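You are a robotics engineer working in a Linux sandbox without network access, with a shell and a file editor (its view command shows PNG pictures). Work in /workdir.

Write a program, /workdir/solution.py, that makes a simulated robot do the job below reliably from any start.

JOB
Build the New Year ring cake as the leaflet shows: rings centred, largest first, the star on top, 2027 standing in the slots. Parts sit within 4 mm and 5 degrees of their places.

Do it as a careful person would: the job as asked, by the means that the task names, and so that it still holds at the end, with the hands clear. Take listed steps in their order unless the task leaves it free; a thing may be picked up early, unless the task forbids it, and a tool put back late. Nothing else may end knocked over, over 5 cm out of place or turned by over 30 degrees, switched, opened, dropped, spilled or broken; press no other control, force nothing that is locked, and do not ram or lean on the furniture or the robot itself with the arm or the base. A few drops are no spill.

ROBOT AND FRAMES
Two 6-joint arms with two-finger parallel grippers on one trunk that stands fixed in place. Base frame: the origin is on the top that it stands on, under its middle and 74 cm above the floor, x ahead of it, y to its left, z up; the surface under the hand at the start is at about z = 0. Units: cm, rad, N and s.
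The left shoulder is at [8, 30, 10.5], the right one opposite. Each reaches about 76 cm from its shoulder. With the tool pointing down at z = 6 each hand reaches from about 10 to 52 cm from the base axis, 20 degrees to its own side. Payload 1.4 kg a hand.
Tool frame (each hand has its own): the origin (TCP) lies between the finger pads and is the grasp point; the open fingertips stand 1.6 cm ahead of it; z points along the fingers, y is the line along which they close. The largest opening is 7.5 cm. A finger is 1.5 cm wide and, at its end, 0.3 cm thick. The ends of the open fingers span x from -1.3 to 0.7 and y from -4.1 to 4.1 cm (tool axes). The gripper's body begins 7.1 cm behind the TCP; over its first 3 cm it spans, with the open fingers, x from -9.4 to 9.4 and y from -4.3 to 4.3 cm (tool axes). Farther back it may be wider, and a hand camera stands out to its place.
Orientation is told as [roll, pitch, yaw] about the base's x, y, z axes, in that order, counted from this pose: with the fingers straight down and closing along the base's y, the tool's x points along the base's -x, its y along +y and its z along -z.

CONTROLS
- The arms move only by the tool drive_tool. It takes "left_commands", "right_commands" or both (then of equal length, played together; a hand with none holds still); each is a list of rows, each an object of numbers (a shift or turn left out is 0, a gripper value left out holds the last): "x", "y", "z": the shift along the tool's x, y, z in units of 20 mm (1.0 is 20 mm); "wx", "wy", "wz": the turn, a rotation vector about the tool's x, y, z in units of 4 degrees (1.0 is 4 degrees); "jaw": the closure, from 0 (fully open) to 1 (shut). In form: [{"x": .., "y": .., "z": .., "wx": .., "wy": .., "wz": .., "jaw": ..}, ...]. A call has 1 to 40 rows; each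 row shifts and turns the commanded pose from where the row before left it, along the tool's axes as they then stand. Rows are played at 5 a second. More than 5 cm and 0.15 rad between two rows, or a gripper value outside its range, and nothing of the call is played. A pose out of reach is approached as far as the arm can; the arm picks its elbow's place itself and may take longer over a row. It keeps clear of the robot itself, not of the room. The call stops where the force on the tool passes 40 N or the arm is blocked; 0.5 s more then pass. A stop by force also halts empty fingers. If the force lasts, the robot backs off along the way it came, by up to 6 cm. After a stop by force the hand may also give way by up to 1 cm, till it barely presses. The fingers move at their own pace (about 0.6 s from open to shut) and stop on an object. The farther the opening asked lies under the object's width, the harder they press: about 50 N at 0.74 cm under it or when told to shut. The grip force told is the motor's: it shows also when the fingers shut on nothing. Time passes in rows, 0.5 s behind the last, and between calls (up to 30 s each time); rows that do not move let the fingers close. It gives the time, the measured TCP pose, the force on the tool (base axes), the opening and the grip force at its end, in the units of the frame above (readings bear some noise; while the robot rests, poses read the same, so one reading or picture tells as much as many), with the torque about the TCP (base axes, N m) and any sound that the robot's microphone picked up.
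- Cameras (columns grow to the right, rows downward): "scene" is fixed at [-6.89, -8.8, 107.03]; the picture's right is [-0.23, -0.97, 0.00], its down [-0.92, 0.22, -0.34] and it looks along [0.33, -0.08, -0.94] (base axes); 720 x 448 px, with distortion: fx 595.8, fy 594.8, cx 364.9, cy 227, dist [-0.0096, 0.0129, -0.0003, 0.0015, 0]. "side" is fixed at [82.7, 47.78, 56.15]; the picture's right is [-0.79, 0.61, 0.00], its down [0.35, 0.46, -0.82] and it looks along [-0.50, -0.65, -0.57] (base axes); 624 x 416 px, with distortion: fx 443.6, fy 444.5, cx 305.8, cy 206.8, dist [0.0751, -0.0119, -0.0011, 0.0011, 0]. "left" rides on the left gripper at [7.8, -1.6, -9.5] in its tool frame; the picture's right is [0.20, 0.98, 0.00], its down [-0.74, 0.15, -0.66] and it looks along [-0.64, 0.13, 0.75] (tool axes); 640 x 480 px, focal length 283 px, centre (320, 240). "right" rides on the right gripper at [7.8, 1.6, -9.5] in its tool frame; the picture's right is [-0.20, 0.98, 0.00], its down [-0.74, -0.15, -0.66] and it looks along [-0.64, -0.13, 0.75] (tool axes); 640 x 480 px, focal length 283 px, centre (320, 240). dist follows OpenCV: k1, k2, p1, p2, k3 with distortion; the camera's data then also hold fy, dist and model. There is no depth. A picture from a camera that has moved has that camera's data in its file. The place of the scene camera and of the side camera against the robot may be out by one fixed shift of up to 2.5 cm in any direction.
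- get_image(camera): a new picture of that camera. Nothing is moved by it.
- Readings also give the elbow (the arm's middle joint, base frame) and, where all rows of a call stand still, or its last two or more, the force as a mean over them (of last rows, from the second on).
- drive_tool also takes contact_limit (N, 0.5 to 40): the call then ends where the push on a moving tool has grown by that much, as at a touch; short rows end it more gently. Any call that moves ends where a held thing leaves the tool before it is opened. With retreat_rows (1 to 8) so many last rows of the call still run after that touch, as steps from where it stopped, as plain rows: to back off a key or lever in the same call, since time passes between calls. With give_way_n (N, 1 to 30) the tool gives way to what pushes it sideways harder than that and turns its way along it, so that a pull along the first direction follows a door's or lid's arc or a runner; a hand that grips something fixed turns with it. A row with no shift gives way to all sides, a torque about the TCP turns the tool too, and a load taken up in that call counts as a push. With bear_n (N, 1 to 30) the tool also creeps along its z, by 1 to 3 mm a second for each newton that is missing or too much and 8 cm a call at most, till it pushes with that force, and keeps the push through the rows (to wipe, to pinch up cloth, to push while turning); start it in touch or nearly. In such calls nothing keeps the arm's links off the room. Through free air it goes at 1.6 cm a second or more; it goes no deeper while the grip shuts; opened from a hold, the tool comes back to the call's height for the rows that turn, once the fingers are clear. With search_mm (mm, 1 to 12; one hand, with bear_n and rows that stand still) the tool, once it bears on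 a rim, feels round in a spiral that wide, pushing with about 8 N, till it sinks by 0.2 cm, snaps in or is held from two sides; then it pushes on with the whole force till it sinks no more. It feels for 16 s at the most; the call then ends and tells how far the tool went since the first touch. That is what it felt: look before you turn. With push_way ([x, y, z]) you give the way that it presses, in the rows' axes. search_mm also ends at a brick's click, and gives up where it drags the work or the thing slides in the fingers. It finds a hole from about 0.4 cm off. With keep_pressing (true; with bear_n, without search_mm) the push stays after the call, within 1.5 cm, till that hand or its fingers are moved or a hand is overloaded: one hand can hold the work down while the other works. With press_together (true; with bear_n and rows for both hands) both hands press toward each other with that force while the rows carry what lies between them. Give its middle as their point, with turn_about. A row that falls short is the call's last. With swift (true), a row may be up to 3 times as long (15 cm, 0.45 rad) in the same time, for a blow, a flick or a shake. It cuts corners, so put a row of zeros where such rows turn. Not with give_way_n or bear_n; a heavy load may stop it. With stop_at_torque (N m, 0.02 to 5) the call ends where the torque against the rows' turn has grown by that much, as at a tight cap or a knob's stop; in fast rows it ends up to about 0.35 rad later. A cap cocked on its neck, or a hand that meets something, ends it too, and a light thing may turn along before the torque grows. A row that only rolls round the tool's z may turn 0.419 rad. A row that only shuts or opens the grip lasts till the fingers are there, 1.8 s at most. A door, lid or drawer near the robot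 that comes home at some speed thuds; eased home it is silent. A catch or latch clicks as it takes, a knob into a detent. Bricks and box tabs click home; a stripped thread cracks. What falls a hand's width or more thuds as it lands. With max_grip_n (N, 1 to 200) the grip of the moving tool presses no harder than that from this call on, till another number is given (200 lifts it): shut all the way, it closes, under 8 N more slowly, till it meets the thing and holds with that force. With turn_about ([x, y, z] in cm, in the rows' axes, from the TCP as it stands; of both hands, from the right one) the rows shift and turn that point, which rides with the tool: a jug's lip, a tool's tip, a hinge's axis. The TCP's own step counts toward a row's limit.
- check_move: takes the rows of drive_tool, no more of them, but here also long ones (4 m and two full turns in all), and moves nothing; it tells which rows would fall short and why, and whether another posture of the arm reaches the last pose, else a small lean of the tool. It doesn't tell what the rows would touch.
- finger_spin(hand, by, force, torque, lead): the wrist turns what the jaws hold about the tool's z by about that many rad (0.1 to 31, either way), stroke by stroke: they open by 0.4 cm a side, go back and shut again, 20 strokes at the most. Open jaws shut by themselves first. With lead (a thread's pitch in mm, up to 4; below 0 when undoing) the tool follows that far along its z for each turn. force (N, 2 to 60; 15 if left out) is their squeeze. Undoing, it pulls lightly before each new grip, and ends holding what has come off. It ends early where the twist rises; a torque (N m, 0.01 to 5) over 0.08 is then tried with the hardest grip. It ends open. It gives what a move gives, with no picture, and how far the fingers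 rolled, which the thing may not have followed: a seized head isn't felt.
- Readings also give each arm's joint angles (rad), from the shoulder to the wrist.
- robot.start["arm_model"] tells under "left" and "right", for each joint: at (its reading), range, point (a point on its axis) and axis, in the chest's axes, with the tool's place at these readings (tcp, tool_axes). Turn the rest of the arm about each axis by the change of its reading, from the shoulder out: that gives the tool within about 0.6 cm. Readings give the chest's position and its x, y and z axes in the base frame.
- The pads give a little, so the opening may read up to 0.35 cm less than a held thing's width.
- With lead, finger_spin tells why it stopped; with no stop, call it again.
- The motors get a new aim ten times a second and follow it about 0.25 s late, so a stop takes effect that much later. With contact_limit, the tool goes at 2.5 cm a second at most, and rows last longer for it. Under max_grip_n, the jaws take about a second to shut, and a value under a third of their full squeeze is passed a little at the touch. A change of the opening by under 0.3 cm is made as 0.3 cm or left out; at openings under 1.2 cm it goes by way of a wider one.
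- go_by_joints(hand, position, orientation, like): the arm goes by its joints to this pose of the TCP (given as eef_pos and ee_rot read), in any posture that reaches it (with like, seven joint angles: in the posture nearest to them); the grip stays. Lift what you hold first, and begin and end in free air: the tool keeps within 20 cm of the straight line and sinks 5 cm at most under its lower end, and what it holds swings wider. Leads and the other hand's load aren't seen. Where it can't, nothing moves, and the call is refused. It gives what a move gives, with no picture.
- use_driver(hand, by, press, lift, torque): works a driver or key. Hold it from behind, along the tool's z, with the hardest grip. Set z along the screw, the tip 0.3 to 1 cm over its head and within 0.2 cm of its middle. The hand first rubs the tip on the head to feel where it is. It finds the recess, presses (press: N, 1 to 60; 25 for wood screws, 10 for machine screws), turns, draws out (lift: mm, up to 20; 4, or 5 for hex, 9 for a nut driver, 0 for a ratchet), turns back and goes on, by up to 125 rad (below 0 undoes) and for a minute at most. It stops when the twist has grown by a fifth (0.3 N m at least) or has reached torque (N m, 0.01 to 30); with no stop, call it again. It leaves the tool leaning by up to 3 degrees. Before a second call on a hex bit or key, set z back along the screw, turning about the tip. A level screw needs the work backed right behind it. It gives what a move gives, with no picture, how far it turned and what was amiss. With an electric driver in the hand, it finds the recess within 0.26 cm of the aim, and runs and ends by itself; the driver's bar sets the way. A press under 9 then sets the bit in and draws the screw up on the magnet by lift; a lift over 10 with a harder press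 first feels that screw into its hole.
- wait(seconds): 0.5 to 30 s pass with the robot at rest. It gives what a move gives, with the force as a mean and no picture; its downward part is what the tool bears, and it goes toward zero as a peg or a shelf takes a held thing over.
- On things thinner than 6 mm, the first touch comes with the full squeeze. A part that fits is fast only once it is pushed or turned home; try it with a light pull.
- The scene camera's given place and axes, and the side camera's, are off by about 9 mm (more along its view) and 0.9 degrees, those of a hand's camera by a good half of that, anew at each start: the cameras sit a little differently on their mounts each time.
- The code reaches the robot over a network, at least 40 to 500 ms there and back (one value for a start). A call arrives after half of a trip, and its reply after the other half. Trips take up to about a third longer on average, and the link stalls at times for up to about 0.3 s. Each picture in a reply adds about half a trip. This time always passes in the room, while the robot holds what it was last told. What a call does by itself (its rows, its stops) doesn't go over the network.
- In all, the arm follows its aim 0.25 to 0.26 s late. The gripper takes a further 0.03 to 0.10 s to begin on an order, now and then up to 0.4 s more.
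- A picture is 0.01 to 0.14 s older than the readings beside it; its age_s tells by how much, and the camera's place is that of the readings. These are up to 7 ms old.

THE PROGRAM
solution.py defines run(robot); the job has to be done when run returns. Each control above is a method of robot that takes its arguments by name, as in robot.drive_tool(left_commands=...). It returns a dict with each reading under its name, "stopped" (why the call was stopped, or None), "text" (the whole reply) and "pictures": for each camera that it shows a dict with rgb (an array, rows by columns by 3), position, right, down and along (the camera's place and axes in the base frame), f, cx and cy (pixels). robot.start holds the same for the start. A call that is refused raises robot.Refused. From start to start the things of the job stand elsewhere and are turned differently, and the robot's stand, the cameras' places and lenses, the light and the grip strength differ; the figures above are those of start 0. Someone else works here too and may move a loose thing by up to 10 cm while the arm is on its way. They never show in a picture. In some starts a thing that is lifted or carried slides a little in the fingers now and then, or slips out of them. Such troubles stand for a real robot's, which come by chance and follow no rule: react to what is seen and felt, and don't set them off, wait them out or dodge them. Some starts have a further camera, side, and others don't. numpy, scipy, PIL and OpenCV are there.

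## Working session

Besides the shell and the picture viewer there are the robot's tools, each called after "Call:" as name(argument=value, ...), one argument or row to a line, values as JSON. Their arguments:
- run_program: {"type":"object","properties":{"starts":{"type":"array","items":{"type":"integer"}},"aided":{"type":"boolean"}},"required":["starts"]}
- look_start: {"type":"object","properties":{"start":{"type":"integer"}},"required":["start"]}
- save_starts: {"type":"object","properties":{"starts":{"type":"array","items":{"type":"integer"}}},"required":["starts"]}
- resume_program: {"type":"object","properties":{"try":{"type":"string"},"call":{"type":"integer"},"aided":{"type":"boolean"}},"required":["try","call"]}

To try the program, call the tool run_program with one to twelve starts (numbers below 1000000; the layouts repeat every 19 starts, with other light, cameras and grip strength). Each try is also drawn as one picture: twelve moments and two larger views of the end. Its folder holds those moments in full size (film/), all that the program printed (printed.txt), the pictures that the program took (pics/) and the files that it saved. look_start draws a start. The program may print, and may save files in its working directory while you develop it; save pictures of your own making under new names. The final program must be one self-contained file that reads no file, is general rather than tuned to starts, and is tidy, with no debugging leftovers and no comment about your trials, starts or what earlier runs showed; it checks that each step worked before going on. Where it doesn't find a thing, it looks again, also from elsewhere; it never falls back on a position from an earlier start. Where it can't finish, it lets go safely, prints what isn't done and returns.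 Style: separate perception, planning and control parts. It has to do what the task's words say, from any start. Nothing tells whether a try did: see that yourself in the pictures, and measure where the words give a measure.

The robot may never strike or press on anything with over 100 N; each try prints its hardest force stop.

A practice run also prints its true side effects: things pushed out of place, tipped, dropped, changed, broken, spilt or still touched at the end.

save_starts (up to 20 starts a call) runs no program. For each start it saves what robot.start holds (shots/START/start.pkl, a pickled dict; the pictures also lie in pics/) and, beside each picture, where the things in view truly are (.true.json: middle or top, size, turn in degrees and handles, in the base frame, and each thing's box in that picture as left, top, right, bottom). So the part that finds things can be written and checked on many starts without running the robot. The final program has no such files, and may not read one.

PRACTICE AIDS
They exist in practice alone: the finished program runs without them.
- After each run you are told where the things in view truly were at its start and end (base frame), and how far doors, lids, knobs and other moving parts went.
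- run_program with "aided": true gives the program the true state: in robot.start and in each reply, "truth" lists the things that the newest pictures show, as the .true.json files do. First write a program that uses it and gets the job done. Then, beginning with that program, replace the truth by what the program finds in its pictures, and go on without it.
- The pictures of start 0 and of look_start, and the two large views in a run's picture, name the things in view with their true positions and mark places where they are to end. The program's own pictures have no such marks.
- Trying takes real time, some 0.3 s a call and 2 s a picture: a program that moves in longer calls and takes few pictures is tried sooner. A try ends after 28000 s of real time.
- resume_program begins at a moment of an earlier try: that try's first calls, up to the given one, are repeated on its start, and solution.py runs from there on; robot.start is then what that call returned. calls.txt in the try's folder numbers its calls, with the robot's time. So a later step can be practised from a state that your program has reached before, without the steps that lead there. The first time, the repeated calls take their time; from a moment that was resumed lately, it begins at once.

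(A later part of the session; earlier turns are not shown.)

```bash
cd /workdir; cat src/60_plan.py
```

```text
# ======================================================================================
# Planning
# ======================================================================================

CLUTTER_TOP = 2.0
UNSEEN_PARTS_TOP = 7.5
NEIGHBOURS_TOP = 14.0
POLE = (0.0, 0.0, 5.0, 200.0)
PARKED_ARM_RADIUS = 7.0
HOME_GROUND = np.array([(-15, 65, 0), (-15, -65, 0), (30, 45, 0), (30, -45, 0)])
REGRASP_COST = 8.0
NUDGE = 1.0


def region_around(point_lists):
    return ConvexHull(np.vstack(point_lists)[:, :2]).equations


def outside(region, points):
    return (points[..., :2] @ region[:, :2].T + region[:, 2]).max(-1)


def hand_spheres(side, opening):
    """Spheres (x, y, z, radius) in the tool frame that enclose the hand but for its tips."""
    half = opening / 2
    finger = [(0.0, half + 0.3, -1.0, 0.7), (-2.3, half, -1.2, 0.5), (-4.7, half, -3.8, 0.5),
              (0.0, half + 1.0, -3.5, 0.9), (0.0, half + 1.8, -5.8, 1.0)]
    fingers = [(x, sign * y, z, radius) for x, y, z, radius in finger for sign in (-1, 1)]
    body = [(x, y, -7.2, 1.7) for x in (-7.8, -4.4, -1.0) for y in (-3.3, 0.0, 3.3)]
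    camera = [(*apply(nominal_mount(side), (x, 0, -1.1)), 1.8) for x in (-1.1, 1.1)]
    wrist = [(3.5, 0, -10.5, 1.7), (-4.4, 0, -12.0, 4.0), (-4.4, 0, -17.0, 4.5)]
    return np.array(fingers + body + camera + wrist)


@dataclass
class Surroundings:
    """What the hand keeps clear of: upright columns (x, y, radius, top), the low clutter
    outside the patch where the job's things stand, and the tall clutter outside the reserve.
    The fingertips, which reach in between the parts, keep clear of their spheres."""

    columns: np.ndarray
    spheres: np.ndarray
    floor: float
    patch: np.ndarray
    reserve: np.ndarray

    def clearance(self, centres, radii):
        x, y, radius, top = self.columns.T
        aside = np.hypot(centres[..., :1] - x, centres[..., 1:2] - y) - radius
        above = centres[..., 2:] - top
        apart = np.where((aside > 0) & (above > 0), np.hypot(aside, above), np.maximum(aside, above))
        floor = self.floor + np.minimum(1.2 * radii, CLUTTER_TOP)
        return (np.minimum(apart.min(-1), centres[..., 2] - floor) - radii).min(-1)

    def sunk(self, spheres):
        """How far these spheres have to rise till they are over all that is beside them."""
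        x, y, radius, top = self.columns.T
        beside = np.hypot(spheres[:, :1] - x, spheres[:, 1:2] - y) < radius + spheres[:, 3:]
        return np.where(beside, top - spheres[:, 2:3] + spheres[:, 3:], 0).max()

    def fingertip_clearance(self, tools, opening):
        tips = apply(tools, [(0.0, sign * (opening / 2 + 0.15), 1.3) for sign in (-1, 1)])
        near = self.spheres[length(self.spheres[:, :3] - tips.reshape(-1, 3).mean(0)) < 14]
        apart = length(tips[..., None, :] - near[:, :3]) - near[:, 3] - 0.45
        return apart.min((-1, -2), initial=np.inf)

    def overhang(self, centres, radii):
        """How far the hand stands out into space where unknown things may be."""
        height = centres[..., 2]
        near, far = (outside(region, centres) + radii - 0.2 * height
                     for region in (self.patch, self.reserve))
        return np.maximum(np.minimum(near, NEIGHBOURS_TOP + radii - height), far).max(-1)


class Table:
    """What is known of the board, the parts and the ground that they stand on."""

    def __init__(self, feet):
        self.feet = feet
        self.board = None
        self.rings = [Ring(level) for level in range(RING_COUNT)]
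        self.star = Star()
        self.figures = [Figure(digit, slot) for slot, digit in enumerate(YEAR)]
        self.parts = [*self.rings, self.star, *self.figures]
        self.ground = [apply(foot, 8 * circle(8)) for foot in feet]
        self.trays = []
        self.in_doubt = False

    def known(self):
        return [part for part in self.parts if not part.lost]

    def others(self, part):
        return [other for other in self.known() if other is not part]

    def map_ground(self):
        """Takes the ground under the board and under the parts found so far as known."""
        self.ground.append(apply(self.board, np.stack(grid((-14, 14), (-13, 13), (0,)), -1)))
        self.ground += [origin(part.pose) + (part.radius + 2) * circle(12)
                        for part in self.known()]

    def batches(self):
        """The rings to either side of the board, where each lot lies on its own tray."""
        batches = ([ring for ring in self.rings if not self.over_board(ring.pose)
                    and side * apply(inverse(self.board), origin(ring.pose))[1] > 0]
                   for side in (-1, 1))
        return [rings for rings in batches if rings]

    def map_trays(self):
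        self.trays = [region_around([origin(ring.pose) + ring.radius * circle(12)
                                     for ring in rings]) for rings in self.batches()]

    def stack(self):
        """The rings on the board, from the lowest up."""
        return sorted((part for part in self.on_board() if isinstance(part, Ring)),
                      key=lambda ring: ring.pose[2, 3])

    def toppings(self):
        """The other parts on the board, with their poses."""
        return [(part, part.pose) for part in self.on_board() if not isinstance(part, Ring)]

    def stack_height(self, pose):
        """The exact height of a ring at this pose if it lies level in the stack, or None."""
        level = round((pose[2, 3] - DISC_TOP) / RING_HEIGHT)
        aside = length((origin(pose) - origin(self.rings[0].goal(self.board)))[:2])
        stacked = level >= 0 and aside < 2.5 and tilt_of(pose) < 0.06
        return DISC_TOP + level * RING_HEIGHT if stacked else None

    def over_board(self, pose):
        return (np.abs(apply(inverse(self.board), origin(pose))[:2]) < BOARD_HALF).all()

    def on_board(self):
        return [part for part in self.known() if self.over_board(part.pose)]

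    def room(self, without=None, moved=None):
        poses = {part: part.pose for part in self.parts
                 if part.pose is not None and part is not without} | (moved or {})
        columns = [column for part, pose in poses.items() for column in part.columns(pose)]
        columns += [POLE] + [(*origin(foot)[:2], 3.5, 9.0) for foot in self.feet]
        spheres = np.vstack([np.zeros((0, 4))] + [part.body(pose) for part, pose in poses.items()])
        unseen = any(part.pose is None for part in self.parts)
        return Surroundings(np.array(columns), spheres, unseen * (UNSEEN_PARTS_TOP - CLUTTER_TOP),
                            region_around(self.ground), region_around(self.ground + [HOME_GROUND]))

    def covering(self, part, pose, above):
        """The other parts that lie on this one, or would if it had this pose."""
        def covers(other):
            apart = other.body(other.pose)[:, None] - part.body(pose) * (1, 1, 1, -1)
            near = length(apart[..., :2]) < apart[..., 3] - 0.3
            return near.any() and apart[..., 2][near].mean() > above

        return list(filter(covers, self.others(part)))

    def next_to_move(self, part):
        """The part itself, or what has to be cleared away before it can go to its place."""
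        blocking = (self.covering(part, part.pose, 0.6)
                    + self.covering(part, part.goal(self.board), -0.6))
        for _ in self.parts:
            if blocking:
                part = max(blocking, key=lambda other: other.body(other.pose)[:, 2].mean())
                blocking = self.covering(part, part.pose, 0.6)
        return part

    def search_spots(self, middle, radius):
        """Where a part may rest near this place: on the ground or on top of the rings."""
        spots = spots_about(np.r_[middle[:2], 0.6], radius, 0.45)
        for top in self.stack()[-1:]:
            if length((origin(top.pose) - middle)[:2]) < radius + 4:
                spots = np.vstack([spots] + [spots_about(origin(top.pose) + up * UP, top.radius, 0.35)
                                             for up in (-2.2, -0.8, 0.6, RING_HEIGHT)])
        return spots

    def stops(self, part, stance=np.eye(4)):
        """Poses on the trays in which the part can be put down for a while."""
        spots = origin(self.board) + np.stack(grid(span(40, 3), span(54, 3), (TRAY_TOP,)), -1)
        on_tray = np.any([outside(tray, spots) < -part.radius for tray in self.trays], 0)
        x, y, radius, _ = self.room(part).columns.T
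        apart = (np.hypot(spots[:, :1] - x, spots[:, 1:2] - y) - radius).min(1)
        spots = spots[on_tray & (apart > part.radius + 1.5)]
        spots = spots[::1 + len(spots) // 20]
        return (shift(*spots.T)[:, None] @ headings(12, stance)).reshape(-1, 4, 4)


def room_for(arm, joints, room, opening, load=None):
    """The clearance of the arm in these postures, and its overhang."""
    frames = [arm.calibration.base() @ frame for frame in link_frames(np.nan_to_num(joints))]
    spheres = hand_spheres(arm.side, opening)
    if load is not None:
        spheres = np.vstack([spheres, load])
    forearm = np.stack([origin(frames[3]), (origin(frames[2]) + origin(frames[3])) / 2], -2)
    centres = np.concatenate([apply(frames[6], spheres[:, :3]), forearm], -2)
    radii = np.r_[spheres[:, 3], 5.0, 4.0]
    beside = length(centres[..., :2] - origin(arm.foot)[:2] * (1, -1)) - PARKED_ARM_RADIUS - radii
    return (np.minimum(room.clearance(centres, radii), beside.min(-1)),
            room.overhang(centres, radii))


def own_clearance(arm, joints):
    return self_clearance(arm.calibration.readings(np.nan_to_num(joints))) - 0.4


def posture_cost(arm, tools, room, opening):
    """How awkward it is for the arm to hold these tool poses; infinite where it cannot."""
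    joints = arm.solve(tools)
    margin = joint_margin(arm.calibration.readings(joints))
    cost = np.full(margin.shape, np.inf)
    usable = margin > 0.02
    joints, margin = joints[usable], margin[usable]
    clearance, overhang = room_for(arm, joints, room, opening)
    own = own_clearance(arm, joints)
    cost[usable] = (4 * np.maximum(0.25 - margin, 0) + 0.15 * joints[:, 5] ** 2
                    + 0.5 * (joints[:, 4] - np.pi / 2) ** 2
                    + np.maximum(2.0 - clearance, 0) ** 2 / 2 + np.maximum(1.0 - own, 0)
                    + np.maximum(overhang - 1.0, 0) / 2
                    + np.where((clearance < -0.3) | (own < 0) | (overhang > 7.0), np.inf, 0))
    return cost


def lifted(tools, height):
    return shift(z=height) @ tools


def standing_back(arm, tool, room, opening):
    """A pose behind a lifted tool pose, for a wider view, as far as the arm has room."""
    back, up = grid(np.arange(0.0, 5.1, 1.0), (0.0, 1.0, 2.0))
    tools = shift(z=up) @ tool @ shift(z=-back)
    return tools[(posture_cost(arm, tools, room, opening) - 0.5 * back + 0.1 * up).argmin()]


def handling_cost(arm, part, poses, grip, room, grasps=None):
    """For each way to hold the part and each pose of it, the cost to take it or set it down."""
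    grasps = (grip.poses if grasps is None else grasps)[:, None]
    tools = poses @ grasps
    stages = [(tools, grip.opening), (tools, grip.width), (lifted(tools, part.lift), grip.opening)]
    if part.swing:
        stages += [(lifted(part.swung(poses, share) @ grasps, height), grip.width)
                   for share, height in ((0.5, 0.0), (1.0, part.lift))]
    cost = np.max([posture_cost(arm, stage, room, opening) for stage, opening in stages], 0)
    return cost + 4 * tilt_of(tools @ FINGERS_DOWN) ** 2


@dataclass
class Transfer:
    """How an arm moves a part: as if turned by stance, with the tool at grasp, to the goal."""

    arm: "Arm"
    grip: Grip
    grasp: np.ndarray
    stance: np.ndarray
    goal: np.ndarray
    cost: float


def plan_transfer(arms, part, goals, room, extra=0.0):
    """The cheapest way to bring the part to one of the goals, each with its extra cost."""
    plans = []
    nearby = (length(origin(goals) - origin(part.pose)) < NUDGE) * isinstance(part, Ring)
    for arm, grip in itertools.product(arms, part.usable_grips()):
        stances = (part.sides[:, None] @ turn("y", np.array(grip.play))).reshape(-1, 4, 4)
        starts = part.pose @ stances
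        turning = ((0.05 + 50 * nearby) * wrap(yaw_of(starts)[:, None] - yaw_of(goals)) ** 2
                   + 12 * tilt_of(stances)[:, None])
        take, put = (handling_cost(arm, part, poses, grip, room) for poses in (starts, goals))
        picks = starts @ grip.poses[:, None]
        take += 20 * np.maximum(0.3 - room.fingertip_clearance(picks, grip.opening), 0)
        for failed in part.failed_picks:
            take += 1.5 * np.exp(-(extent(to_step(inverse(failed) @ picks)) / 6) ** 2)
        rolls = [np.nan_to_num(arm.solve(poses @ grip.poses[:, None]))[..., 5]
                 for poses in (starts, goals)]
        cost = (take[:, :, None] + (put + extra)[:, None] + grip.cost + arm.handicap
                + turning + part.swing * (rolls[0][:, :, None] - rolls[1][:, None]) ** 2)
        grasp, start, goal = np.unravel_index(cost.argmin(), cost.shape)
        plans.append(Transfer(arm, grip, grip.poses[grasp], stances[start], goals[goal],
                              cost.min()))
    return min(plans, key=lambda plan: plan.cost)


def plan_move(arms, table, part, aside=False):
    """The next transfer: to the goal, or to a stop from which other grasps lead there.

    A part that has fallen over may first have to be laid where there is room to stand it up.
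    """
    room, goal = table.room(part), part.goal(table.board)
    goals = goal @ part.symmetries
    barred = np.inf if aside else 0.0
    direct = plan_transfer(arms, part, goals, room, barred)
    if direct.cost < REGRASP_COST:
        return direct
    stages = [(table.stops(part), part.grips)]
    if part.lying and isinstance(part, Star) and not aside:
        stages.append((goal @ headings(24, np.eye(4)), part.grips))
    if part.lying:
        stages.append((table.stops(part, part.laid_down()), part.usable_grips()))
    count, extra = len(goals), np.zeros(len(goals))
    for stops, grips in [stage for stage in stages if len(stage[0])]:
        onward = np.min([(handling_cost(arm, part, stops, grip, room) + grip.cost + arm.handicap
                          + (handling_cost(arm, part, goals, grip, room) + extra).min(1)[:, None])
                         .min(0) for arm, grip in itertools.product(arms, grips)], 0)
        goals = np.concatenate([goals, stops])
        extra = np.r_[extra, np.minimum(onward, 60.0) + REGRASP_COST]
    extra[:count] = barred
    return plan_transfer(arms, part, goals, room, extra)


def plan_figures(arms, table):
    """The figures, each with a slot for its digit, in the order that is easiest to place."""
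    def goal(figure, slot):
        return shift(*apply(table.board, (0, SLOT_SIDEWAYS[slot] - SLOT_SIDEWAYS[figure.slot], 0))
                     - origin(table.board)) @ figure.goal(table.board)

    @cache
    def cost(figure, slot, done):
        room = table.room(figure, {other: goal(other, place) for other, place in done})
        return min(plan_transfer(arms, figure, goal(figure, slot)[None], room).cost, 25.0)

    sharings = [list(zip(table.figures, slots)) for slots in itertools.permutations(range(4))
                if all(YEAR[slot] == figure.digit for figure, slot in zip(table.figures, slots))]
    orders = [order for pairs in sharings for order in itertools.permutations(pairs)]
    return min(orders, key=lambda order: sum(cost(*pair, frozenset(order[:index]))
                                             for index, pair in enumerate(order)))


def plan_view(arm, target, eyes, room, front=None):
    """The cost and the posture for a clear, slanting view of the target, unlike those from
    the given eyes; from the direction front, if that is given."""
    tools = aiming(arm, target, *grid((19.0, 23.0, 28.0, 34.0), span(3.0, 0.25),
                                      np.arange(-0.6, 0.65, 0.15), span(0.6, 0.3)))
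    rays = origin(tools @ arm.calibration.mount()) - target
    sight = room.clearance(target + rays[:, None] * np.linspace(0.35, 0.9, 6)[:, None], 0.0)
    ways = unit(rays)
    askew = np.arccos(ways[:, 2]) - 0.55 if front is None else length(ways - unit(front))
    cost = (posture_cost(arm, tools, room, FULL_OPENING) + 3 * arm.handicap + 15 * askew ** 2
            + 0.15 * length(rays) + 2 * np.maximum(2.0 - sight, 0)
            + sum(8 * np.exp(-(length(ways - unit(eye - target)) / 0.5) ** 2) for eye in eyes))
    joints = arm.solve(tools)
    usable = np.isfinite(cost)
    cost[usable] += 3 * np.maximum(4.0 - room_for(arm, joints[usable], room, FULL_OPENING)[0], 0)
    return cost.min(), joints[cost.argmin()]


def peaks(spots, scores, count):
    """The best few spots that lie well apart."""
    for _ in range(count):
        best = spots[scores.argmax()]
        scores = np.where(length(spots - best) < 8.0, -np.inf, scores)
        yield best


def raised(arm, joints, height):
    """A posture with the tool at this height, leaning out and drawn in only as needed."""
    tool = forward(joints)
    if tool[2, 3] >= height:
        return joints
    lean, inward = grid(np.arange(0, 0.9, 0.1), np.arange(-6.0, 22.0, 2.0))
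    plane = upright(tool[0, 3], tool[1, 3], tool[2, 3], joints[0])
    postures = backward(plane @ shift(-inward, 0, height - tool[2, 3]) @ turn("y", -lean)
                        @ inverse(plane) @ tool)
    cost = np.where(joint_margin(postures) > 0.06, 20 * lean + np.abs(inward), np.inf)
    return postures[cost.argmin()] if np.isfinite(cost.min()) else joints


def plan_route(arm, goal, room, opening, load=None):
    """The corners of a short joint-space route that keeps well clear of everything.

    Routes over the top are tried first; the best is varied at random while it is too close.
    """
    def rate(vias):
        corners = np.insert(vias, (0, 2), (start, goal), axis=1)
        joints = np.linspace(corners[:, :-1], corners[:, 1:], 16, axis=2).reshape(len(vias), -1, 6)
        steps = length(np.diff(origin(forward(joints)), axis=1, prepend=0.0))
        way = np.cumsum(steps, 1) - steps[:, :1]
        clearance, overhang = room_for(arm, joints, room, opening, load)
        wanted = np.minimum(clearance[:, :1] + 0.3 * way,
                            clearance[:, -1:] + 0.3 * (way[:, -1:] - way))
        lack = (np.minimum(wanted, 3.5) - clearance).max(1)
        allowed = max(overhang[0, 0], overhang[0, -1], 1.0)
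        return lack, (way[:, -1] + 5 * length(np.diff(corners, axis=1)).sum(1) + 60 * lack
                      + 100 * np.maximum(-own_clearance(arm, joints).min(1), 0)
                      + 1000 * np.maximum(0.04 - joint_margin(vias).min(1), 0)
                      + 10 * np.maximum(overhang.max(1) - allowed, 0))

    start, random = arm.joints, np.random.default_rng(0)
    vias = [np.linspace(start, goal, 4)[1:3]]
    for height in range(8, 37, 4):
        first, second = raised(arm, start, height), raised(arm, goal, height)
        vias += [(first, (first + goal) / 2), ((start + second) / 2, second), (first, second)]
    vias = np.array(vias)
    for spread in (0.4, 0.3, 0.2, 0.2, 0.1, 0.0):
        lack, cost = rate(vias)
        best = vias[np.argsort(cost)[:4]]
        if lack[cost.argmin()] < 0.8:
            break
        vias = np.concatenate([best, np.repeat(best, 25, 0) + random.normal(0, spread, (100, 2, 6))])
    if lack[cost.argmin()] > 2.5:
        raise Trouble(f"there is no way through for the {arm.side} arm")
    return [*best[0], goal]


def aiming(arm, target, distance, yaw, pitch, roll=0.0, pixel=(0.0, -100.0)):
    """Tool poses whose camera has the target at this distance and offset from its centre."""
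    tools = turn("z", yaw) @ turn("y", pitch) @ turn("x", roll) @ FINGERS_DOWN
    mount = arm.calibration.mount()
    ray = mount[:3, :3] @ unit(np.array([*pixel, 283.0]))
    offset = origin(mount) + np.multiply.outer(distance, ray)
    tools[..., :3, 3] = target - (tools[..., :3, :3] @ offset[..., None])[..., 0]
    return tools


def plan_calibration(arm, board, room, count):
    """Postures, as unlike as may be, that all have the board in view from a safe height."""
    tools = aiming(arm, origin(board), *grid((23.0, 28.0, 34.0, 40.0), span(2.4, 0.4),
                                             (-0.7, -0.45, -0.2, 0.05), (-0.3, 0.0, 0.3)))
    joints = arm.solve(tools)
    joints = joints[(joint_margin(joints) > 0.1) & (np.abs(joints[:, 5]) < 1.7)]
    clearance, overhang = room_for(arm, joints, room, FULL_OPENING)
    joints = joints[(clearance > 4.0) & (overhang < 0.0) & (own_clearance(arm, joints) > 2.0)]
    if len(joints) < count:
        return list(joints)
    scaled = joints * (1.0, 1.5, 1.5, 1.5, 1.5, 0.7)
    chosen = [length(scaled - np.median(scaled, 0)).argmin()]
    while len(chosen) < count:
        chosen.append(length(scaled[:, None] - scaled[chosen]).min(1).argmax())
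    return sorted(joints[chosen], key=lambda posture: posture[5])
```

```bash
cd /workdir; cat src/80_builder.py
```

```text
# ======================================================================================
# Control: looking for things
# ======================================================================================


TIME_ALLOWED = 2480.0


class Scout:
    """Finds the board and the parts: roughly from afar, then exactly with a hand's camera."""

    LOOKOUT = np.array([0.0, -0.05, 1.5, 1.45, np.pi / 2, 0.0])

    def __init__(self, robot, arms, table):
        self.robot, self.arms, self.table = robot, arms, table
        self.first_overview = []
        self.corrections = {camera: np.eye(4) for camera in ("scene", "side")
                            if camera in robot.start["pictures"]}

    def mind_the_time(self):
        if max(arm.time for arm in self.arms) > TIME_ALLOWED:
            raise Defeat("the time is up")

    def park(self, but=None):
        for arm in self.arms:
            if arm is not but and length(arm.joints - arm.parked) > 0.3:
                arm.go(arm.parked, self.table.room())

    def overviews(self):
        """Views of the whole table: by the fixed cameras, then by the raised hands."""
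        for camera, correction in self.corrections.items():
            self.park()
            picture = self.robot.get_image(camera=camera)["pictures"][camera]
            yield camera, fixed_view(picture, correction)
        for arm in self.arms:
            self.park(but=arm)
            arm.go(self.LOOKOUT, self.table.room())
            yield arm.side, arm.look()

    def find_board(self):
        for camera, view in itertools.chain(self.overviews(), self.overviews()):
            if (seen := find_board(view)) is not None:
                return camera, view, seen
        raise Defeat("the board is nowhere to be seen")

    def survey(self):
        table = self.table
        camera, view, seen = self.find_board()
        table.board = levelled(seen, 0.0)
        view = view.moved(table.board @ inverse(seen))
        if camera in self.corrections:
            self.corrections[camera] = table.board @ inverse(seen)
        spots = spots_about(origin(table.board) + TRAY_TOP * UP, 60.0, 0.35)
        for ring in table.rings:
            scores = spot_ring(view, ring, spots)
            if scores.max() > 0.88:
                ring.pose = shift(*spots[scores > scores.max() - 0.02].mean(0))
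                ring.lost = False
        table.map_ground()
        self.first_overview = [(camera, view)]
        distances = [length(origin(arm.foot) - origin(table.board)) for arm in self.arms]
        for arm, distance in zip(self.arms, distances):
            arm.handicap = min((distance - min(distances)) / 10, 2.0)

    def take_stock(self):
        """While the board is bare: calibrates the arms, and finds the parts and their trays."""
        table = self.table
        for arm in sorted(self.arms, key=lambda arm: -arm.handicap):
            if not arm.calibration.sightings:
                self.park(but=arm)
                arm.calibrate(table)
        self.find_all()
        table.map_ground()
        for rings in table.batches():
            _, view = self.look_at(np.mean([origin(ring.pose) for ring in rings], 0), [], self.arms)
            yaw = measure_heading(view, rings, yaw_of(table.board) - np.pi / 2) if view else 0.0
            for ring in rings:
                ring.pose = upright(*origin(ring.pose), yaw)
        zero, seven = table.figures[YEAR.index("0")], table.figures[YEAR.index("7")]
        if zero.pose[:3, 0] @ seven.pose[:3, 0] < 0:
            zero.pose = zero.pose @ turn("z", np.pi)
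        table.map_trays()

    def find_all(self):
        for part in self.table.parts:
            self.find(part, self.first_overview)
        self.first_overview = []

    def hints(self, part, views):
        """Places where the part may be, the likeliest first."""
        table = self.table
        if part.pose is not None:
            yield origin(part.pose)
        spots = spots_about(WORKPLACE + TRAY_TOP * UP, REACH, 0.4)
        astray = np.maximum(outside(region_around(table.ground), spots), 0)
        spots, astray = spots[astray < 20], astray[astray < 20]
        for _, view in itertools.chain(views, self.overviews()):
            if isinstance(part, Ring):
                scores = spot_ring(view, part, spots)
            else:
                view = view.moved()
                for other in table.known():
                    hide_part(view, other, other.pose, 4)
                scores = spot_solids(view, spots)
            yield from peaks(spots, scores - 0.015 * astray, 1 if isinstance(part, Ring) else 3)

    def find(self, part, views):
        if not part.lost:
            return
        part.searches += 1
        for spot in self.hints(part, views):
            eyes, arms = [], self.arms
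            while len(eyes) < 3:
                arm, view = self.look_at(spot, eyes, arms)
                if view is None:
                    break
                eyes, arms = [*eyes, view.eye], [arm]
                if len(eyes) > 1:
                    self.examine(spot, arm.views[-4:])
                if not part.lost:
                    part.searches = 0
                    return
        raise (Trouble if part.searches < 2 else Defeat)(f"{part.name} is nowhere to be seen")

    def look_at(self, target, eyes, arms, front=None):
        """The arm that can look at the target best, and its view; None if it is out of reach."""
        self.mind_the_time()
        room = self.table.room()
        (cost, joints), arm = min(((plan_view(arm, target, eyes, room, front), arm)
                                   for arm in arms), key=lambda plan: plan[0][0])
        if not np.isfinite(cost):
            return arm, None
        self.park(but=arm)
        arm.go(joints, room)
        arm.views.append(arm.look())
        return arm, arm.views[-1]

    def examine(self, spot, views):
        """Takes note of all the lost parts that the views show near the spot."""
        table = self.table
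        for view, part in itertools.product(views, table.known()):
            if not isinstance(part, Ring):
                hide_part(view, part, part.pose)
        kinds = {part.name: part for part in table.parts if part.lost}.values()
        views, taken = [view.among(table.known()) for view in views], []
        for kind, pose in recognise(views, kinds, table.search_spots(spot, 11.0)):
            part = next((part for part in table.parts if part.lost and part.name == kind.name), None)
            if part and not any(part.clashes(pose, other) for other in taken):
                part.pose, part.lost = straightened(pose), False
                taken.append(part)
                table.in_doubt |= table.over_board(pose)

    def inspect(self):
        """Measures anew all that is on the board, from more sides while any is not seen well."""
        table, views, eyes = self.table, [], []
        parts, stack = table.on_board(), table.stack()
        middle, top = (origin(table.rings[level].goal(table.board))
                       for level in (len(stack) // 2, len(stack) * 4 // 5))
        slots = apply(table.board, (SLOT_AHEAD + 2, 0.0, 5.0)), UP - table.board[:3, 0]
        poses = {}
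        for target, front in [slots if table.toppings() else (middle, None), (top, None)] * 2:
            if (view := self.look_at(target, eyes, self.arms, front)[1]) is None:
                continue
            eyes.append(view.eye)
            if (error := board_error(view, table.board, stack, table.toppings())) is not None:
                views.append(view.moved(inverse(error)))
            if len(views) > 1:
                poses = {part: measure_in_views([view.among(table.others(part)) for view in views],
                                                part, 0.6) for part in parts}
                if all(pose is not None for pose in poses.values()):
                    break
        table.in_doubt = False
        if not views:
            return self.follow_board()
        for part, pose in poses.items():
            bears_load = any(poses.get(other) is not None and tilt_of(poses[other]) < 0.06
                             for other in table.covering(part, part.pose, 0.6))
            part.lost = pose is None and not bears_load
            part.pose = part.pose if pose is None else pose

    def follow_board(self):
        """Finds the board again, and takes it that what stood on it has gone along."""
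        table = self.table
        seen = levelled(self.find_board()[2], 0.0)
        for part in table.on_board():
            part.pose = seen @ inverse(table.board) @ part.pose
        table.board = seen


# ======================================================================================
# Control: the job
# ======================================================================================


class Builder:
    MOVES_PER_PART = 12
    TROUBLES = 25

    def __init__(self, robot):
        self.robot = robot
        self.arms = [Arm(robot, "right"), Arm(robot, "left")]
        self.table = Table([arm.foot for arm in self.arms])
        self.scout = Scout(robot, self.arms, self.table)
        self.figures = []
        self.inspected = False

    def build(self):
        for arm in self.arms:
            arm.wake()
        self.scout.survey()
        for _ in range(self.TROUBLES):
            try:
                while self.step():
                    self.scout.mind_the_time()
                return
            except (Trouble, self.robot.Refused) as trouble:
                print(f"Trouble: {trouble}")
        raise Defeat("too much has gone wrong")

    def step(self):
        """Does the next thing that the job needs; tells whether there was any."""
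        table = self.table
        if table.in_doubt:
            self.scout.inspect()
            self.inspected = True
        elif not table.trays:
            self.scout.take_stock()
        elif len(table.known()) < len(table.parts):
            self.scout.find_all()
        elif (part := self.next_part()) is not None:
            self.advance(part)
        else:
            table.in_doubt = not self.inspected
            return table.in_doubt
        return True

    def in_place(self, part):
        if part.lost:
            return False
        aside, up, turned_by = part.offset(self.table.board)
        settled = part.nudges > 1 or self.table.covering(part, part.pose, 0.6)
        return aside < (0.42 if settled else part.aim) and up < 0.4 and turned_by < 0.07

    def next_part(self):
        """The first part, in the leaflet's order, that is not in its place."""
        table = self.table
        for part in [*table.rings, table.star]:
            if not self.in_place(part):
                return part
        if not self.figures:
            for figure, slot in plan_figures(self.arms, table):
                figure.slot = slot
                self.figures.append(figure)
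        return next((figure for figure in self.figures if not self.in_place(figure)), None)

    def advance(self, part):
        """Takes one step toward putting the part in its place."""
        table = self.table
        first = table.next_to_move(part)
        plan = plan_move(self.arms, table, first, aside=first is not part)
        if not np.isfinite(plan.cost):
            raise Defeat(f"{first.name} is out of reach")
        self.scout.park(but=plan.arm)
        first.moves += 1
        if first.moves > self.MOVES_PER_PART:
            raise Defeat(f"{first.name} does not get to its place")
        first.nudges += length(origin(plan.goal) - origin(first.pose)) < NUDGE
        for arm in self.arms:
            arm.views.clear()
        self.inspected = False
        handling = (RingHandling if isinstance(first, Ring) else SolidHandling)(table, first, plan)
        pick = handling.pick
        try:
            handling.run()
        except (Trouble, self.robot.Refused):
            first.failed_picks.append(pick)
            table.in_doubt |= table.over_board(first.pose) and bool(table.stack())
            raise

    def finish(self):
        """Lets go, takes the hands away and tells what is not done."""
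        try:
            for arm in self.arms:
                if arm.holding:
                    arm.release(FULL_OPENING)
            self.scout.park()
        except (Trouble, self.robot.Refused) as trouble:
            print(f"The arms could not be parked: {trouble}")
        left = [part.name for part in self.table.parts if not self.in_place(part)]
        print(f"Not in place: {', '.join(left)}." if left else "The cake is built.")


def run(robot):
    builder = Builder(robot)
    try:
        builder.build()
    except (Defeat, Trouble, robot.Refused) as defeat:
        print(f"Giving up: {defeat}")
    builder.finish()
```

```bash
cd /workdir; cat src/30_parts.py src/70_arm.py
```

```text
# ======================================================================================
# Models: the cake
# ======================================================================================

BOARD_HALF = (12.5, 11.0)
BOARD_TOP = 1.0
DISC_RADIUS = 8.7
DISC_AHEAD = 2.5
DISC_TOP = 1.2
SLOT_AHEAD = -10.25
SLOT_SIDEWAYS = (7.52, 2.51, -2.51, -7.52)
SLOT_FLOOR = 1.2
RAIL_TOP = 1.9
TRAY_TOP = 0.4
RACK_FLOOR = 0.8
RING_COUNT = 10
RING_WALL = 1.5
RING_HEIGHT = 1.4
LEVEL_LEVER = 3.8
PEG_LENGTH = 1.0
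YEAR = "2027"


def headings(count, *poses):
    """The poses, each turned to so many directions."""
    turns = turn("z", np.linspace(-np.pi, np.pi, count, endpoint=False))
    return np.concatenate([turns @ pose for pose in poses])


def on_a_ring(pose):
    return pose[2, 3] > DISC_TOP + RING_HEIGHT / 2 and tilt_of(pose) < 0.2


@dataclass
class Grip:
    """A way to hold a part. The fingers close level on the pinch, along its y.

    play lists the angles by which they may tip the part as they close.
    """

    pinch: np.ndarray
    width: float
    opening: float
    below: float
    pitches: np.ndarray
    cost: float = 0.0
    play: tuple = (0.0,)

    @cached_property
    def poses(self):
        """Tool poses in the part's frame whose fingers end so far below the pinch."""
        corners = np.array([FINGER[name] for name in ("knee", "nail", "tip", "heel", "back")])
        poses = []
        for leaning in turn("y", self.pitches) @ FINGERS_DOWN:
            x, _, z = apply(leaning, corners).T
            lowest = z.argmin()
            edges = [np.interp(z[lowest] + self.below, z[side], x[side])
                     for side in (np.s_[lowest::-1], np.s_[lowest:])]
            poses.append(shift(-np.mean(edges), 0, -z[lowest] - self.below) @ leaning)
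        return np.concatenate([self.pinch @ turn("z", yaw) @ poses for yaw in (0.0, np.pi)])


class Part:
    """A part of the cake. Its frame lies under its middle, with z up and x away from its face.

    level_stances lists the ways in which it may stand, stances those in which it may be found
    after a fall, symmetries the turns that leave it as it is, and sides those of them from
    which it may be taken.
    """

    symmetries = np.eye(4)[None]
    lift = 2.5
    squeeze = 12.0
    squash = 1.0
    swing = 0.0
    aim = 0.3

    def __init__(self, name):
        self.name = name
        self.pose = None
        self.sides = self.symmetries
        self.lost = True
        self.failed_picks = []
        self.moves = 0
        self.nudges = 0
        self.searches = 0

    @property
    def lying(self):
        return tilt_of(self.pose) > 0.6

    @property
    def roll(self):
        """Which side of the part is up as it lies, as a turn from its face."""
        return np.arctan2(self.pose[2, 1], -self.pose[2, 0])

    def usable_grips(self):
        return [self.lying_grip()] if self.lying else self.grips

    def grip_from_above(self, point, across, width, below):
        """A grip at this point of the part as it lies, closing along the given line."""
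        pinch = shift(*point)
        ahead = unit(np.cross(across, self.pose[2, :3]))
        pinch[:3, :3] = np.transpose([ahead, across, np.cross(ahead, across)])
        return Grip(pinch, width, width + 1.5, below, span(0.8, 0.05))

    def body(self, pose):
        """Spheres (x, y, z, radius) that enclose the part."""
        return np.c_[apply(pose, self.spheres[:, :3]), self.spheres[:, 3]]

    def distance(self, pose, other):
        """How unlike two poses of the part are: in cm, with a turn counted by its reach."""
        steps = to_step(inverse(pose @ self.symmetries) @ other)
        return (length(apply(pose, self.centre) - apply(other, self.centre))
                + self.radius * length(steps[:, 3:]).min())

    def clashes(self, pose, other):
        """Whether the part, at this pose, would be in the same space as the other."""
        apart = length(self.body(pose)[:, None, :3] - other.body(other.pose)[:, :3])
        return (apart.min(1) < 1.0).mean() > 0.3

    def columns(self, pose):
        """Upright columns (x, y, radius, top) that enclose the part."""
        return [(x, y, radius, z + radius) for x, y, z, radius in self.body(pose)]

    def offset(self, board):
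        """How far the part is from its place: sideways, upward and by its turn."""
        steps = to_step(inverse(self.goal(board) @ self.symmetries) @ self.pose)
        aside = length(apply(self.pose, self.centre) - apply(self.goal(board), self.centre)
                       - steps[0, 2] * UP)
        return aside, abs(steps[0, 2]), length(steps[:, 3:]).min()


class Ring(Part):
    """A soft ring. It bears so little squeeze that a large one, held by its wall, would sag
    out of the fingers; so that is swung up about its far side and carried hanging.

    The wall is made of straight lengths, and bears the squeeze best where two of them meet.
    """

    symmetries = headings(24, np.eye(4))
    level_stances = np.eye(4)[None]
    centre = RING_HEIGHT / 2 * UP
    squash = 0.88
    aim = 0.24
    lying = False

    def __init__(self, level):
        self.level = level
        self.radius = 8.0 - 0.6 * level
        super().__init__(f"the {2 * self.radius:.1f} cm ring")
        self.middle = self.radius - RING_WALL / 2
        self.waves = 26 - 2 * level
        by_wall = 2 * self.radius > FULL_OPENING - 1.0
        self.lever = self.middle if by_wall else 0.0
        self.squeeze = 5.0 if by_wall else 3.5
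        self.sides = headings(16 if level < 6 else 12, np.eye(4)) if by_wall else self.symmetries
        self.swing = min(np.arccos(LEVEL_LEVER ** 2 / max(self.lever, LEVEL_LEVER) ** 2), 1.15)
        crest = circle(int(6 * self.middle)) * self.middle + self.centre
        self.spheres = np.c_[crest, np.full(len(crest), 0.8)]
        self.stances = np.concatenate([self.level_stances] + [
            headings(int(5 + 4.5 * rise), shift(z=rise) @ turn("x", np.arcsin(rise / self.radius)))
            for rise in self.radius * np.sin([0.2, 0.4, 0.6, 0.8, 1.0])])
        width, opening = (RING_WALL, 3.0) if by_wall else (2 * self.radius, FULL_OPENING)
        self.grips, self.shallow_grips = (
            [Grip(shift(0, -self.lever, 0.6), width, opening, below, np.arange(-0.7, 0.25, 0.1))]
            for below in (0.45, 0.25))

    def goal(self, board):
        return board @ shift(DISC_AHEAD, 0, DISC_TOP + self.level * RING_HEIGHT)

    def usable_grips(self):
        return self.shallow_grips if on_a_ring(self.pose) else self.grips

    def far_side(self, squash):
        return (self.middle + self.lever) * squash - self.lever

    def swung(self, poses, shares, squash=squash):
        """The poses, swung by these shares of the way to where the ring hangs."""
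        pivot = shift(0, self.far_side(squash) + 0.4, 0.15)
        left = np.maximum(self.swing + np.arcsin(poses[..., 2, 1]), 0)
        return poses @ pivot @ turn("x", -left * shares) @ inverse(pivot)

    def columns(self, pose):
        x, y, z = origin(pose)
        return [(x, y, self.radius, z + RING_HEIGHT + self.radius * np.sin(tilt_of(pose)))]

    def offset(self, board):
        return *super().offset(board)[:2], tilt_of(self.pose)


class Star(Part):
    symmetries = headings(2, np.eye(4))
    bed = shift(z=1.4) @ turn("y", 1.75) @ shift(z=-3.0)
    level_stances = headings(20, np.eye(4))
    stances = headings(20, np.eye(4), *bed @ turn("z", np.arange(4) * np.pi / 4))
    spheres = np.array([(0, 0, 0.9, 0.9), (0, 0, 1.7, 1.5), (0, 0, 4.6, 2.3)])
    centre = 3.4 * UP
    radius = 2.3
    seat_depth = PEG_LENGTH
    grips = [Grip(shift(z=5.3), 4.3, 6.4, 1.0, np.arange(-1.0, 0.65, 0.1)),
             Grip(upright(0, 0, 4.7, np.pi / 2), 0.7, 3.0, 1.1, np.arange(-0.8, 0.65, 0.1), 1.0)]

    def __init__(self):
        super().__init__("the star")

    def laid_down(self):
        """The star as it would lie on a level surface, with the same side up as now."""
        return self.bed @ turn("z", self.roll)

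    def lying_grip(self):
        return self.grip_from_above(2.0 * UP, unit(np.cross(UP, self.pose[2, :3])), 3.4, 0.6)

    def goal(self, board):
        return board @ shift(DISC_AHEAD, 0, DISC_TOP + RING_COUNT * RING_HEIGHT - PEG_LENGTH)


class Figure(Part):
    spheres = np.array([(0, y, z, 0.6) for y in (-1.15, 0, 1.15) for z in (0.6, 3.0, 5.2)])
    bed = shift(z=0.4) @ turn("y", np.pi / 2) @ shift(z=-2.9)
    level_stances = headings(24, np.eye(4))
    stances = headings(24, np.eye(4), *[
        shift(z=height) @ turn(axis, sign * tilt) @ shift(z=-2.9) for sign in (-1, 1)
        for axis, tilt, height in (("y", 0.45, 2.7), ("y", 0.9, 1.9), ("y", 1.25, 1.0),
                                   ("y", 1.57, 0.6), ("y", 1.9, 1.0), ("x", 1.65, 2.2))])
    centre = 2.9 * UP
    radius = 1.8
    lift = 1.7
    seat_depth = RAIL_TOP - SLOT_FLOOR
    # For each digit: the height of its widest place, the middle of that and the width.
    WIDEST = {"0": (3.8, 0.0, 3.3), "2": (4.35, 0.06, 3.15), "7": (5.4, 0.0, 3.38)}

    def __init__(self, digit, slot):
        super().__init__(f"a figure {digit}")
        self.digit = digit
        self.slot = slot
        height, middle, width = self.WIDEST[digit]
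        pitches = np.arange(-0.8, 0.65, 0.1)
        self.grips = [Grip(upright(0, 0, 5.35, np.pi / 2), 0.8, 2.6, 0.95, pitches,
                           play=span(0.3, 0.06)),
                      Grip(shift(0, middle, height), width, width + 1.3, 0.9, pitches, 1.5)]

    def laid_down(self):
        quarters = round(self.roll / (np.pi / 2))
        return shift(z=1.3 * (quarters % 2)) @ self.bed @ turn("z", quarters * np.pi / 2)

    def lying_grip(self):
        height, middle, width = self.WIDEST[self.digit]
        if abs(np.tan(self.roll)) < 1:
            return self.grip_from_above((0, middle, height), np.eye(3)[1], width, 0.5)
        return self.grip_from_above((0, np.sign(self.roll) * 1.2, height), np.eye(3)[0], 0.8, 0.9)

    def goal(self, board):
        return board @ shift(SLOT_AHEAD, SLOT_SIDEWAYS[self.slot], SLOT_FLOOR)
# ======================================================================================
# Control: one arm
# ======================================================================================


class Trouble(Exception):
    """A step did not go as it should."""


class Defeat(Exception):
    """The job cannot be finished."""


def steps_along(path):
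    """The tool's steps from one posture to the next, along its own axes."""
    poses = forward(path)
    return to_step(inverse(poses[:-1]) @ poses[1:])


def jaw_for(opening):
    return float(np.clip(1 - opening / FULL_OPENING, 0, 1))


class Arm:
    """Moves one arm to true tool poses, leading each joint by what its friction takes."""

    FRICTION = np.array([0.005, 0.005, 0.011, 0.010, 0.010, 0.008])
    LOAD_FRICTION = np.array([0.0, 0.25, 0.0, 0.0, 0.0, 0.0])
    PRESLIDE = np.array([0.0032, 0.001, 0.0005, 0.0015, 0.003, 0.0015])

    def __init__(self, robot, side):
        self.robot = robot
        self.side = side
        self.foot = shift(*robot.start["arm_model"][side]["point"][0][:2])
        self.calibration = Calibration(self.foot, nominal_mount(side))
        self.friction = self.FRICTION
        self.handicap = 0.0
        self.views = []
        self.parked = np.array([2.15 if side == "left" else -2.15, 0.2, 1.3, 1.4, np.pi / 2, 0.0])
        self.holding = False
        self.note(robot.start)
        self.aim = self.readings

    def note(self, reply):
        pose = shift(*reply[f"{self.side}_eef_pos"])
        pose[:3, :3] = Rotation.from_euler("xyz", reply[f"{self.side}_ee_rot"]).as_matrix()
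        self.readings = backward(inverse(self.foot) @ pose @ FINGERS_DOWN)
        if np.isnan(self.readings).any():
            self.readings = np.delete(reply[f"{self.side}_joint angles"], 2)
        self.time = reply["time"]
        self.opening = reply[f"{self.side}_gripper_width"]
        self.grip_force = reply[f"{self.side}_grip_force"]
        if "left the tool" in (reply["stopped"] or ""):
            self.holding = False

    @property
    def tool(self):
        return self.calibration.tool(self.readings)

    @property
    def joints(self):
        return self.calibration.true_joints(self.readings)

    def solve(self, tools):
        return backward(inverse(self.calibration.base()) @ tools)

    def anchor(self, readings):
        """Gives the arm an absolute aim, from which later rows count."""
        pose = self.foot @ forward(readings) @ FINGERS_DOWN
        angles = Rotation.from_matrix(pose[:3, :3]).as_euler("xyz")
        self.note(self.robot.go_by_joints(hand=self.side, position=origin(pose).tolist(),
                                          orientation=angles.tolist()))
        self.aim = readings

    def play(self, rows, **options):
        for first in range(0, len(rows), 40):
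            reply = self.robot.drive_tool(**{f"{self.side}_commands": rows[first:first + 40]},
                                          **options)
            self.note(reply)
            if reply["stopped"]:
                self.aim = self.readings
                raise Trouble(f"the {self.side} arm was stopped: {reply['stopped']}")

    def load_factor(self, readings):
        return 1 + self.LOAD_FRICTION * np.abs(gravity_torques(readings))

    def follow(self, path, opening=None):
        """Runs through true joint angles, one row for each."""
        if np.isnan(path).any():
            raise Trouble(f"the {self.side} arm cannot reach")
        wanted = self.calibration.readings(np.asarray(path))
        steps = np.diff([self.readings, *wanted], axis=0)
        lead, aims = self.aim - self.readings, [self.aim]
        for readings, step, band in zip(wanted, steps, self.friction * self.load_factor(wanted)):
            stuck = np.abs(readings - self.readings) < 0.025
            full = np.sign(step) * np.maximum(band, stuck * np.sign(step) * lead)
            lead = full + (lead - full) * np.exp(-np.abs(step) / self.PRESLIDE)
            aims.append(np.clip(readings + lead, JOINT_LOW, JOINT_HIGH))
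        counts = 1 + (extent(steps_along(aims)) / 4.4).astype(int)
        moves = steps_along(np.vstack([aims[0]] + [np.linspace(a, b, count + 1)[1:] for a, b, count
                                                   in zip(aims, aims[1:], counts)]))
        moves /= np.repeat([2.0, np.radians(4)], 3)
        rows = [dict(zip(("x", "y", "z", "wx", "wy", "wz"), move.tolist())) for move in moves]
        if opening is not None:
            rows[0]["jaw"] = jaw_for(opening)
        self.play(rows)
        self.aim = aims[-1]
        return steps[-3:].sum(0)

    def travel(self, corners, opening=None, speed=3.0, learn=True):
        """Goes through postures on straight lines in joint space, easing in and out."""
        corners = np.array([self.joints, *corners])
        if joint_margin(corners[1:]).min() < -0.2:
            raise Trouble(f"the {self.side} arm cannot reach")
        dense = np.vstack([np.linspace(a, b, 20, endpoint=False)
                           for a, b in zip(corners, corners[1:])] + [corners[-1:]])
        way = np.r_[0, np.cumsum(extent(steps_along(dense)))]
        count = int(np.ceil(way[-1] / speed)) + 3
        pace = np.minimum(1, np.minimum((np.arange(count) + 1) / 2,
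                                        0.14 * (count - np.arange(count)) ** 1.5))
        marks = np.cumsum(pace) / pace.sum() * way[-1]
        path = np.stack([np.interp(marks, way, column) for column in dense.T], -1)
        last = self.follow(path, opening)
        if learn:
            met = np.sign(last) * (self.aim - self.readings) / self.load_factor(self.readings)
            met = np.clip(met, 0.4 * self.FRICTION, 2.0 * self.FRICTION)
            self.friction = self.friction + 0.15 * (met - self.friction) * (np.abs(last) > 0.015)

    def line(self, tool, opening=None, speed=1.5, learn=True):
        """Goes straight to a tool pose."""
        corners = self.solve(between(self.tool, tool, np.linspace(0, 1, 5)[1:]))
        self.travel(corners, opening, speed, learn)

    def settle(self, tool, tolerance=0.08, tries=4):
        """Works the joints to where the tool is within tolerance (cm) of the pose."""
        for _ in range(tries):
            error = to_step(inverse(tool) @ self.tool)
            if length(error[:3]) < tolerance and length(error[3:]) < 0.015:
                break
            now, goal = self.joints, self.solve(tool)
            goal = np.where(np.abs(goal - now) > 0.0008, goal, now)
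            self.follow([(now + goal) / 2, goal])

    def lower(self, tool, step=0.35):
        """Lets the tool down to a pose step by step, or till something bears it."""
        while (left := self.tool[2, 3] - tool[2, 3]) > 0.1:
            wanted = min(step, left)
            self.follow(self.solve(lifted(tool, left - wanted * np.array([0.5, 1.0]))))
            if left - (self.tool[2, 3] - tool[2, 3]) < 0.4 * wanted:
                break

    def go(self, joints, room, opening=FULL_OPENING):
        """Goes round all that is in the way, with an empty hand."""
        route = plan_route(self, joints, room, max(opening, self.opening))
        self.travel(route, opening, speed=3.7)
        if np.abs(self.aim - self.readings).max() > 0.035:
            try:
                self.anchor(self.calibration.readings(joints))
            except self.robot.Refused:
                self.anchor(self.readings)

    def grip(self, opening, force):
        self.holding = True
        self.play([{"jaw": jaw_for(opening)}], max_grip_n=force)

    def release(self, opening):
        self.holding = False
        self.play([{"jaw": jaw_for(opening)}], max_grip_n=200.0)

    def picture(self):
        return self.robot.get_image(camera=self.side)["pictures"][self.side]

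    def look(self):
        view = View(self.picture(), self.calibration.camera(self.readings))
        view.hide_hand(self.tool, self.opening)
        return view

    def wake(self):
        self.anchor(raised(self, self.joints, 16.0))
        self.travel([raised(self, self.joints, 24.0), self.parked], FULL_OPENING, speed=3.7)

    def calibrate(self, table):
        """Looks at the board from many postures, and learns from that where the hand is.
        An arm that does not see enough of it is left out of the work."""
        room, shots = table.room(), []
        for count in (9, 14):
            for posture in plan_calibration(self, table.board, room, count)[len(shots):]:
                self.go(posture, room)
                shots.append((self.readings, self.picture()))
            calibration = fit_calibration(self.foot, self.side, shots, self.opening, table.board)
            if calibration is not None:
                self.calibration = calibration
                return
        self.handicap = np.inf
```

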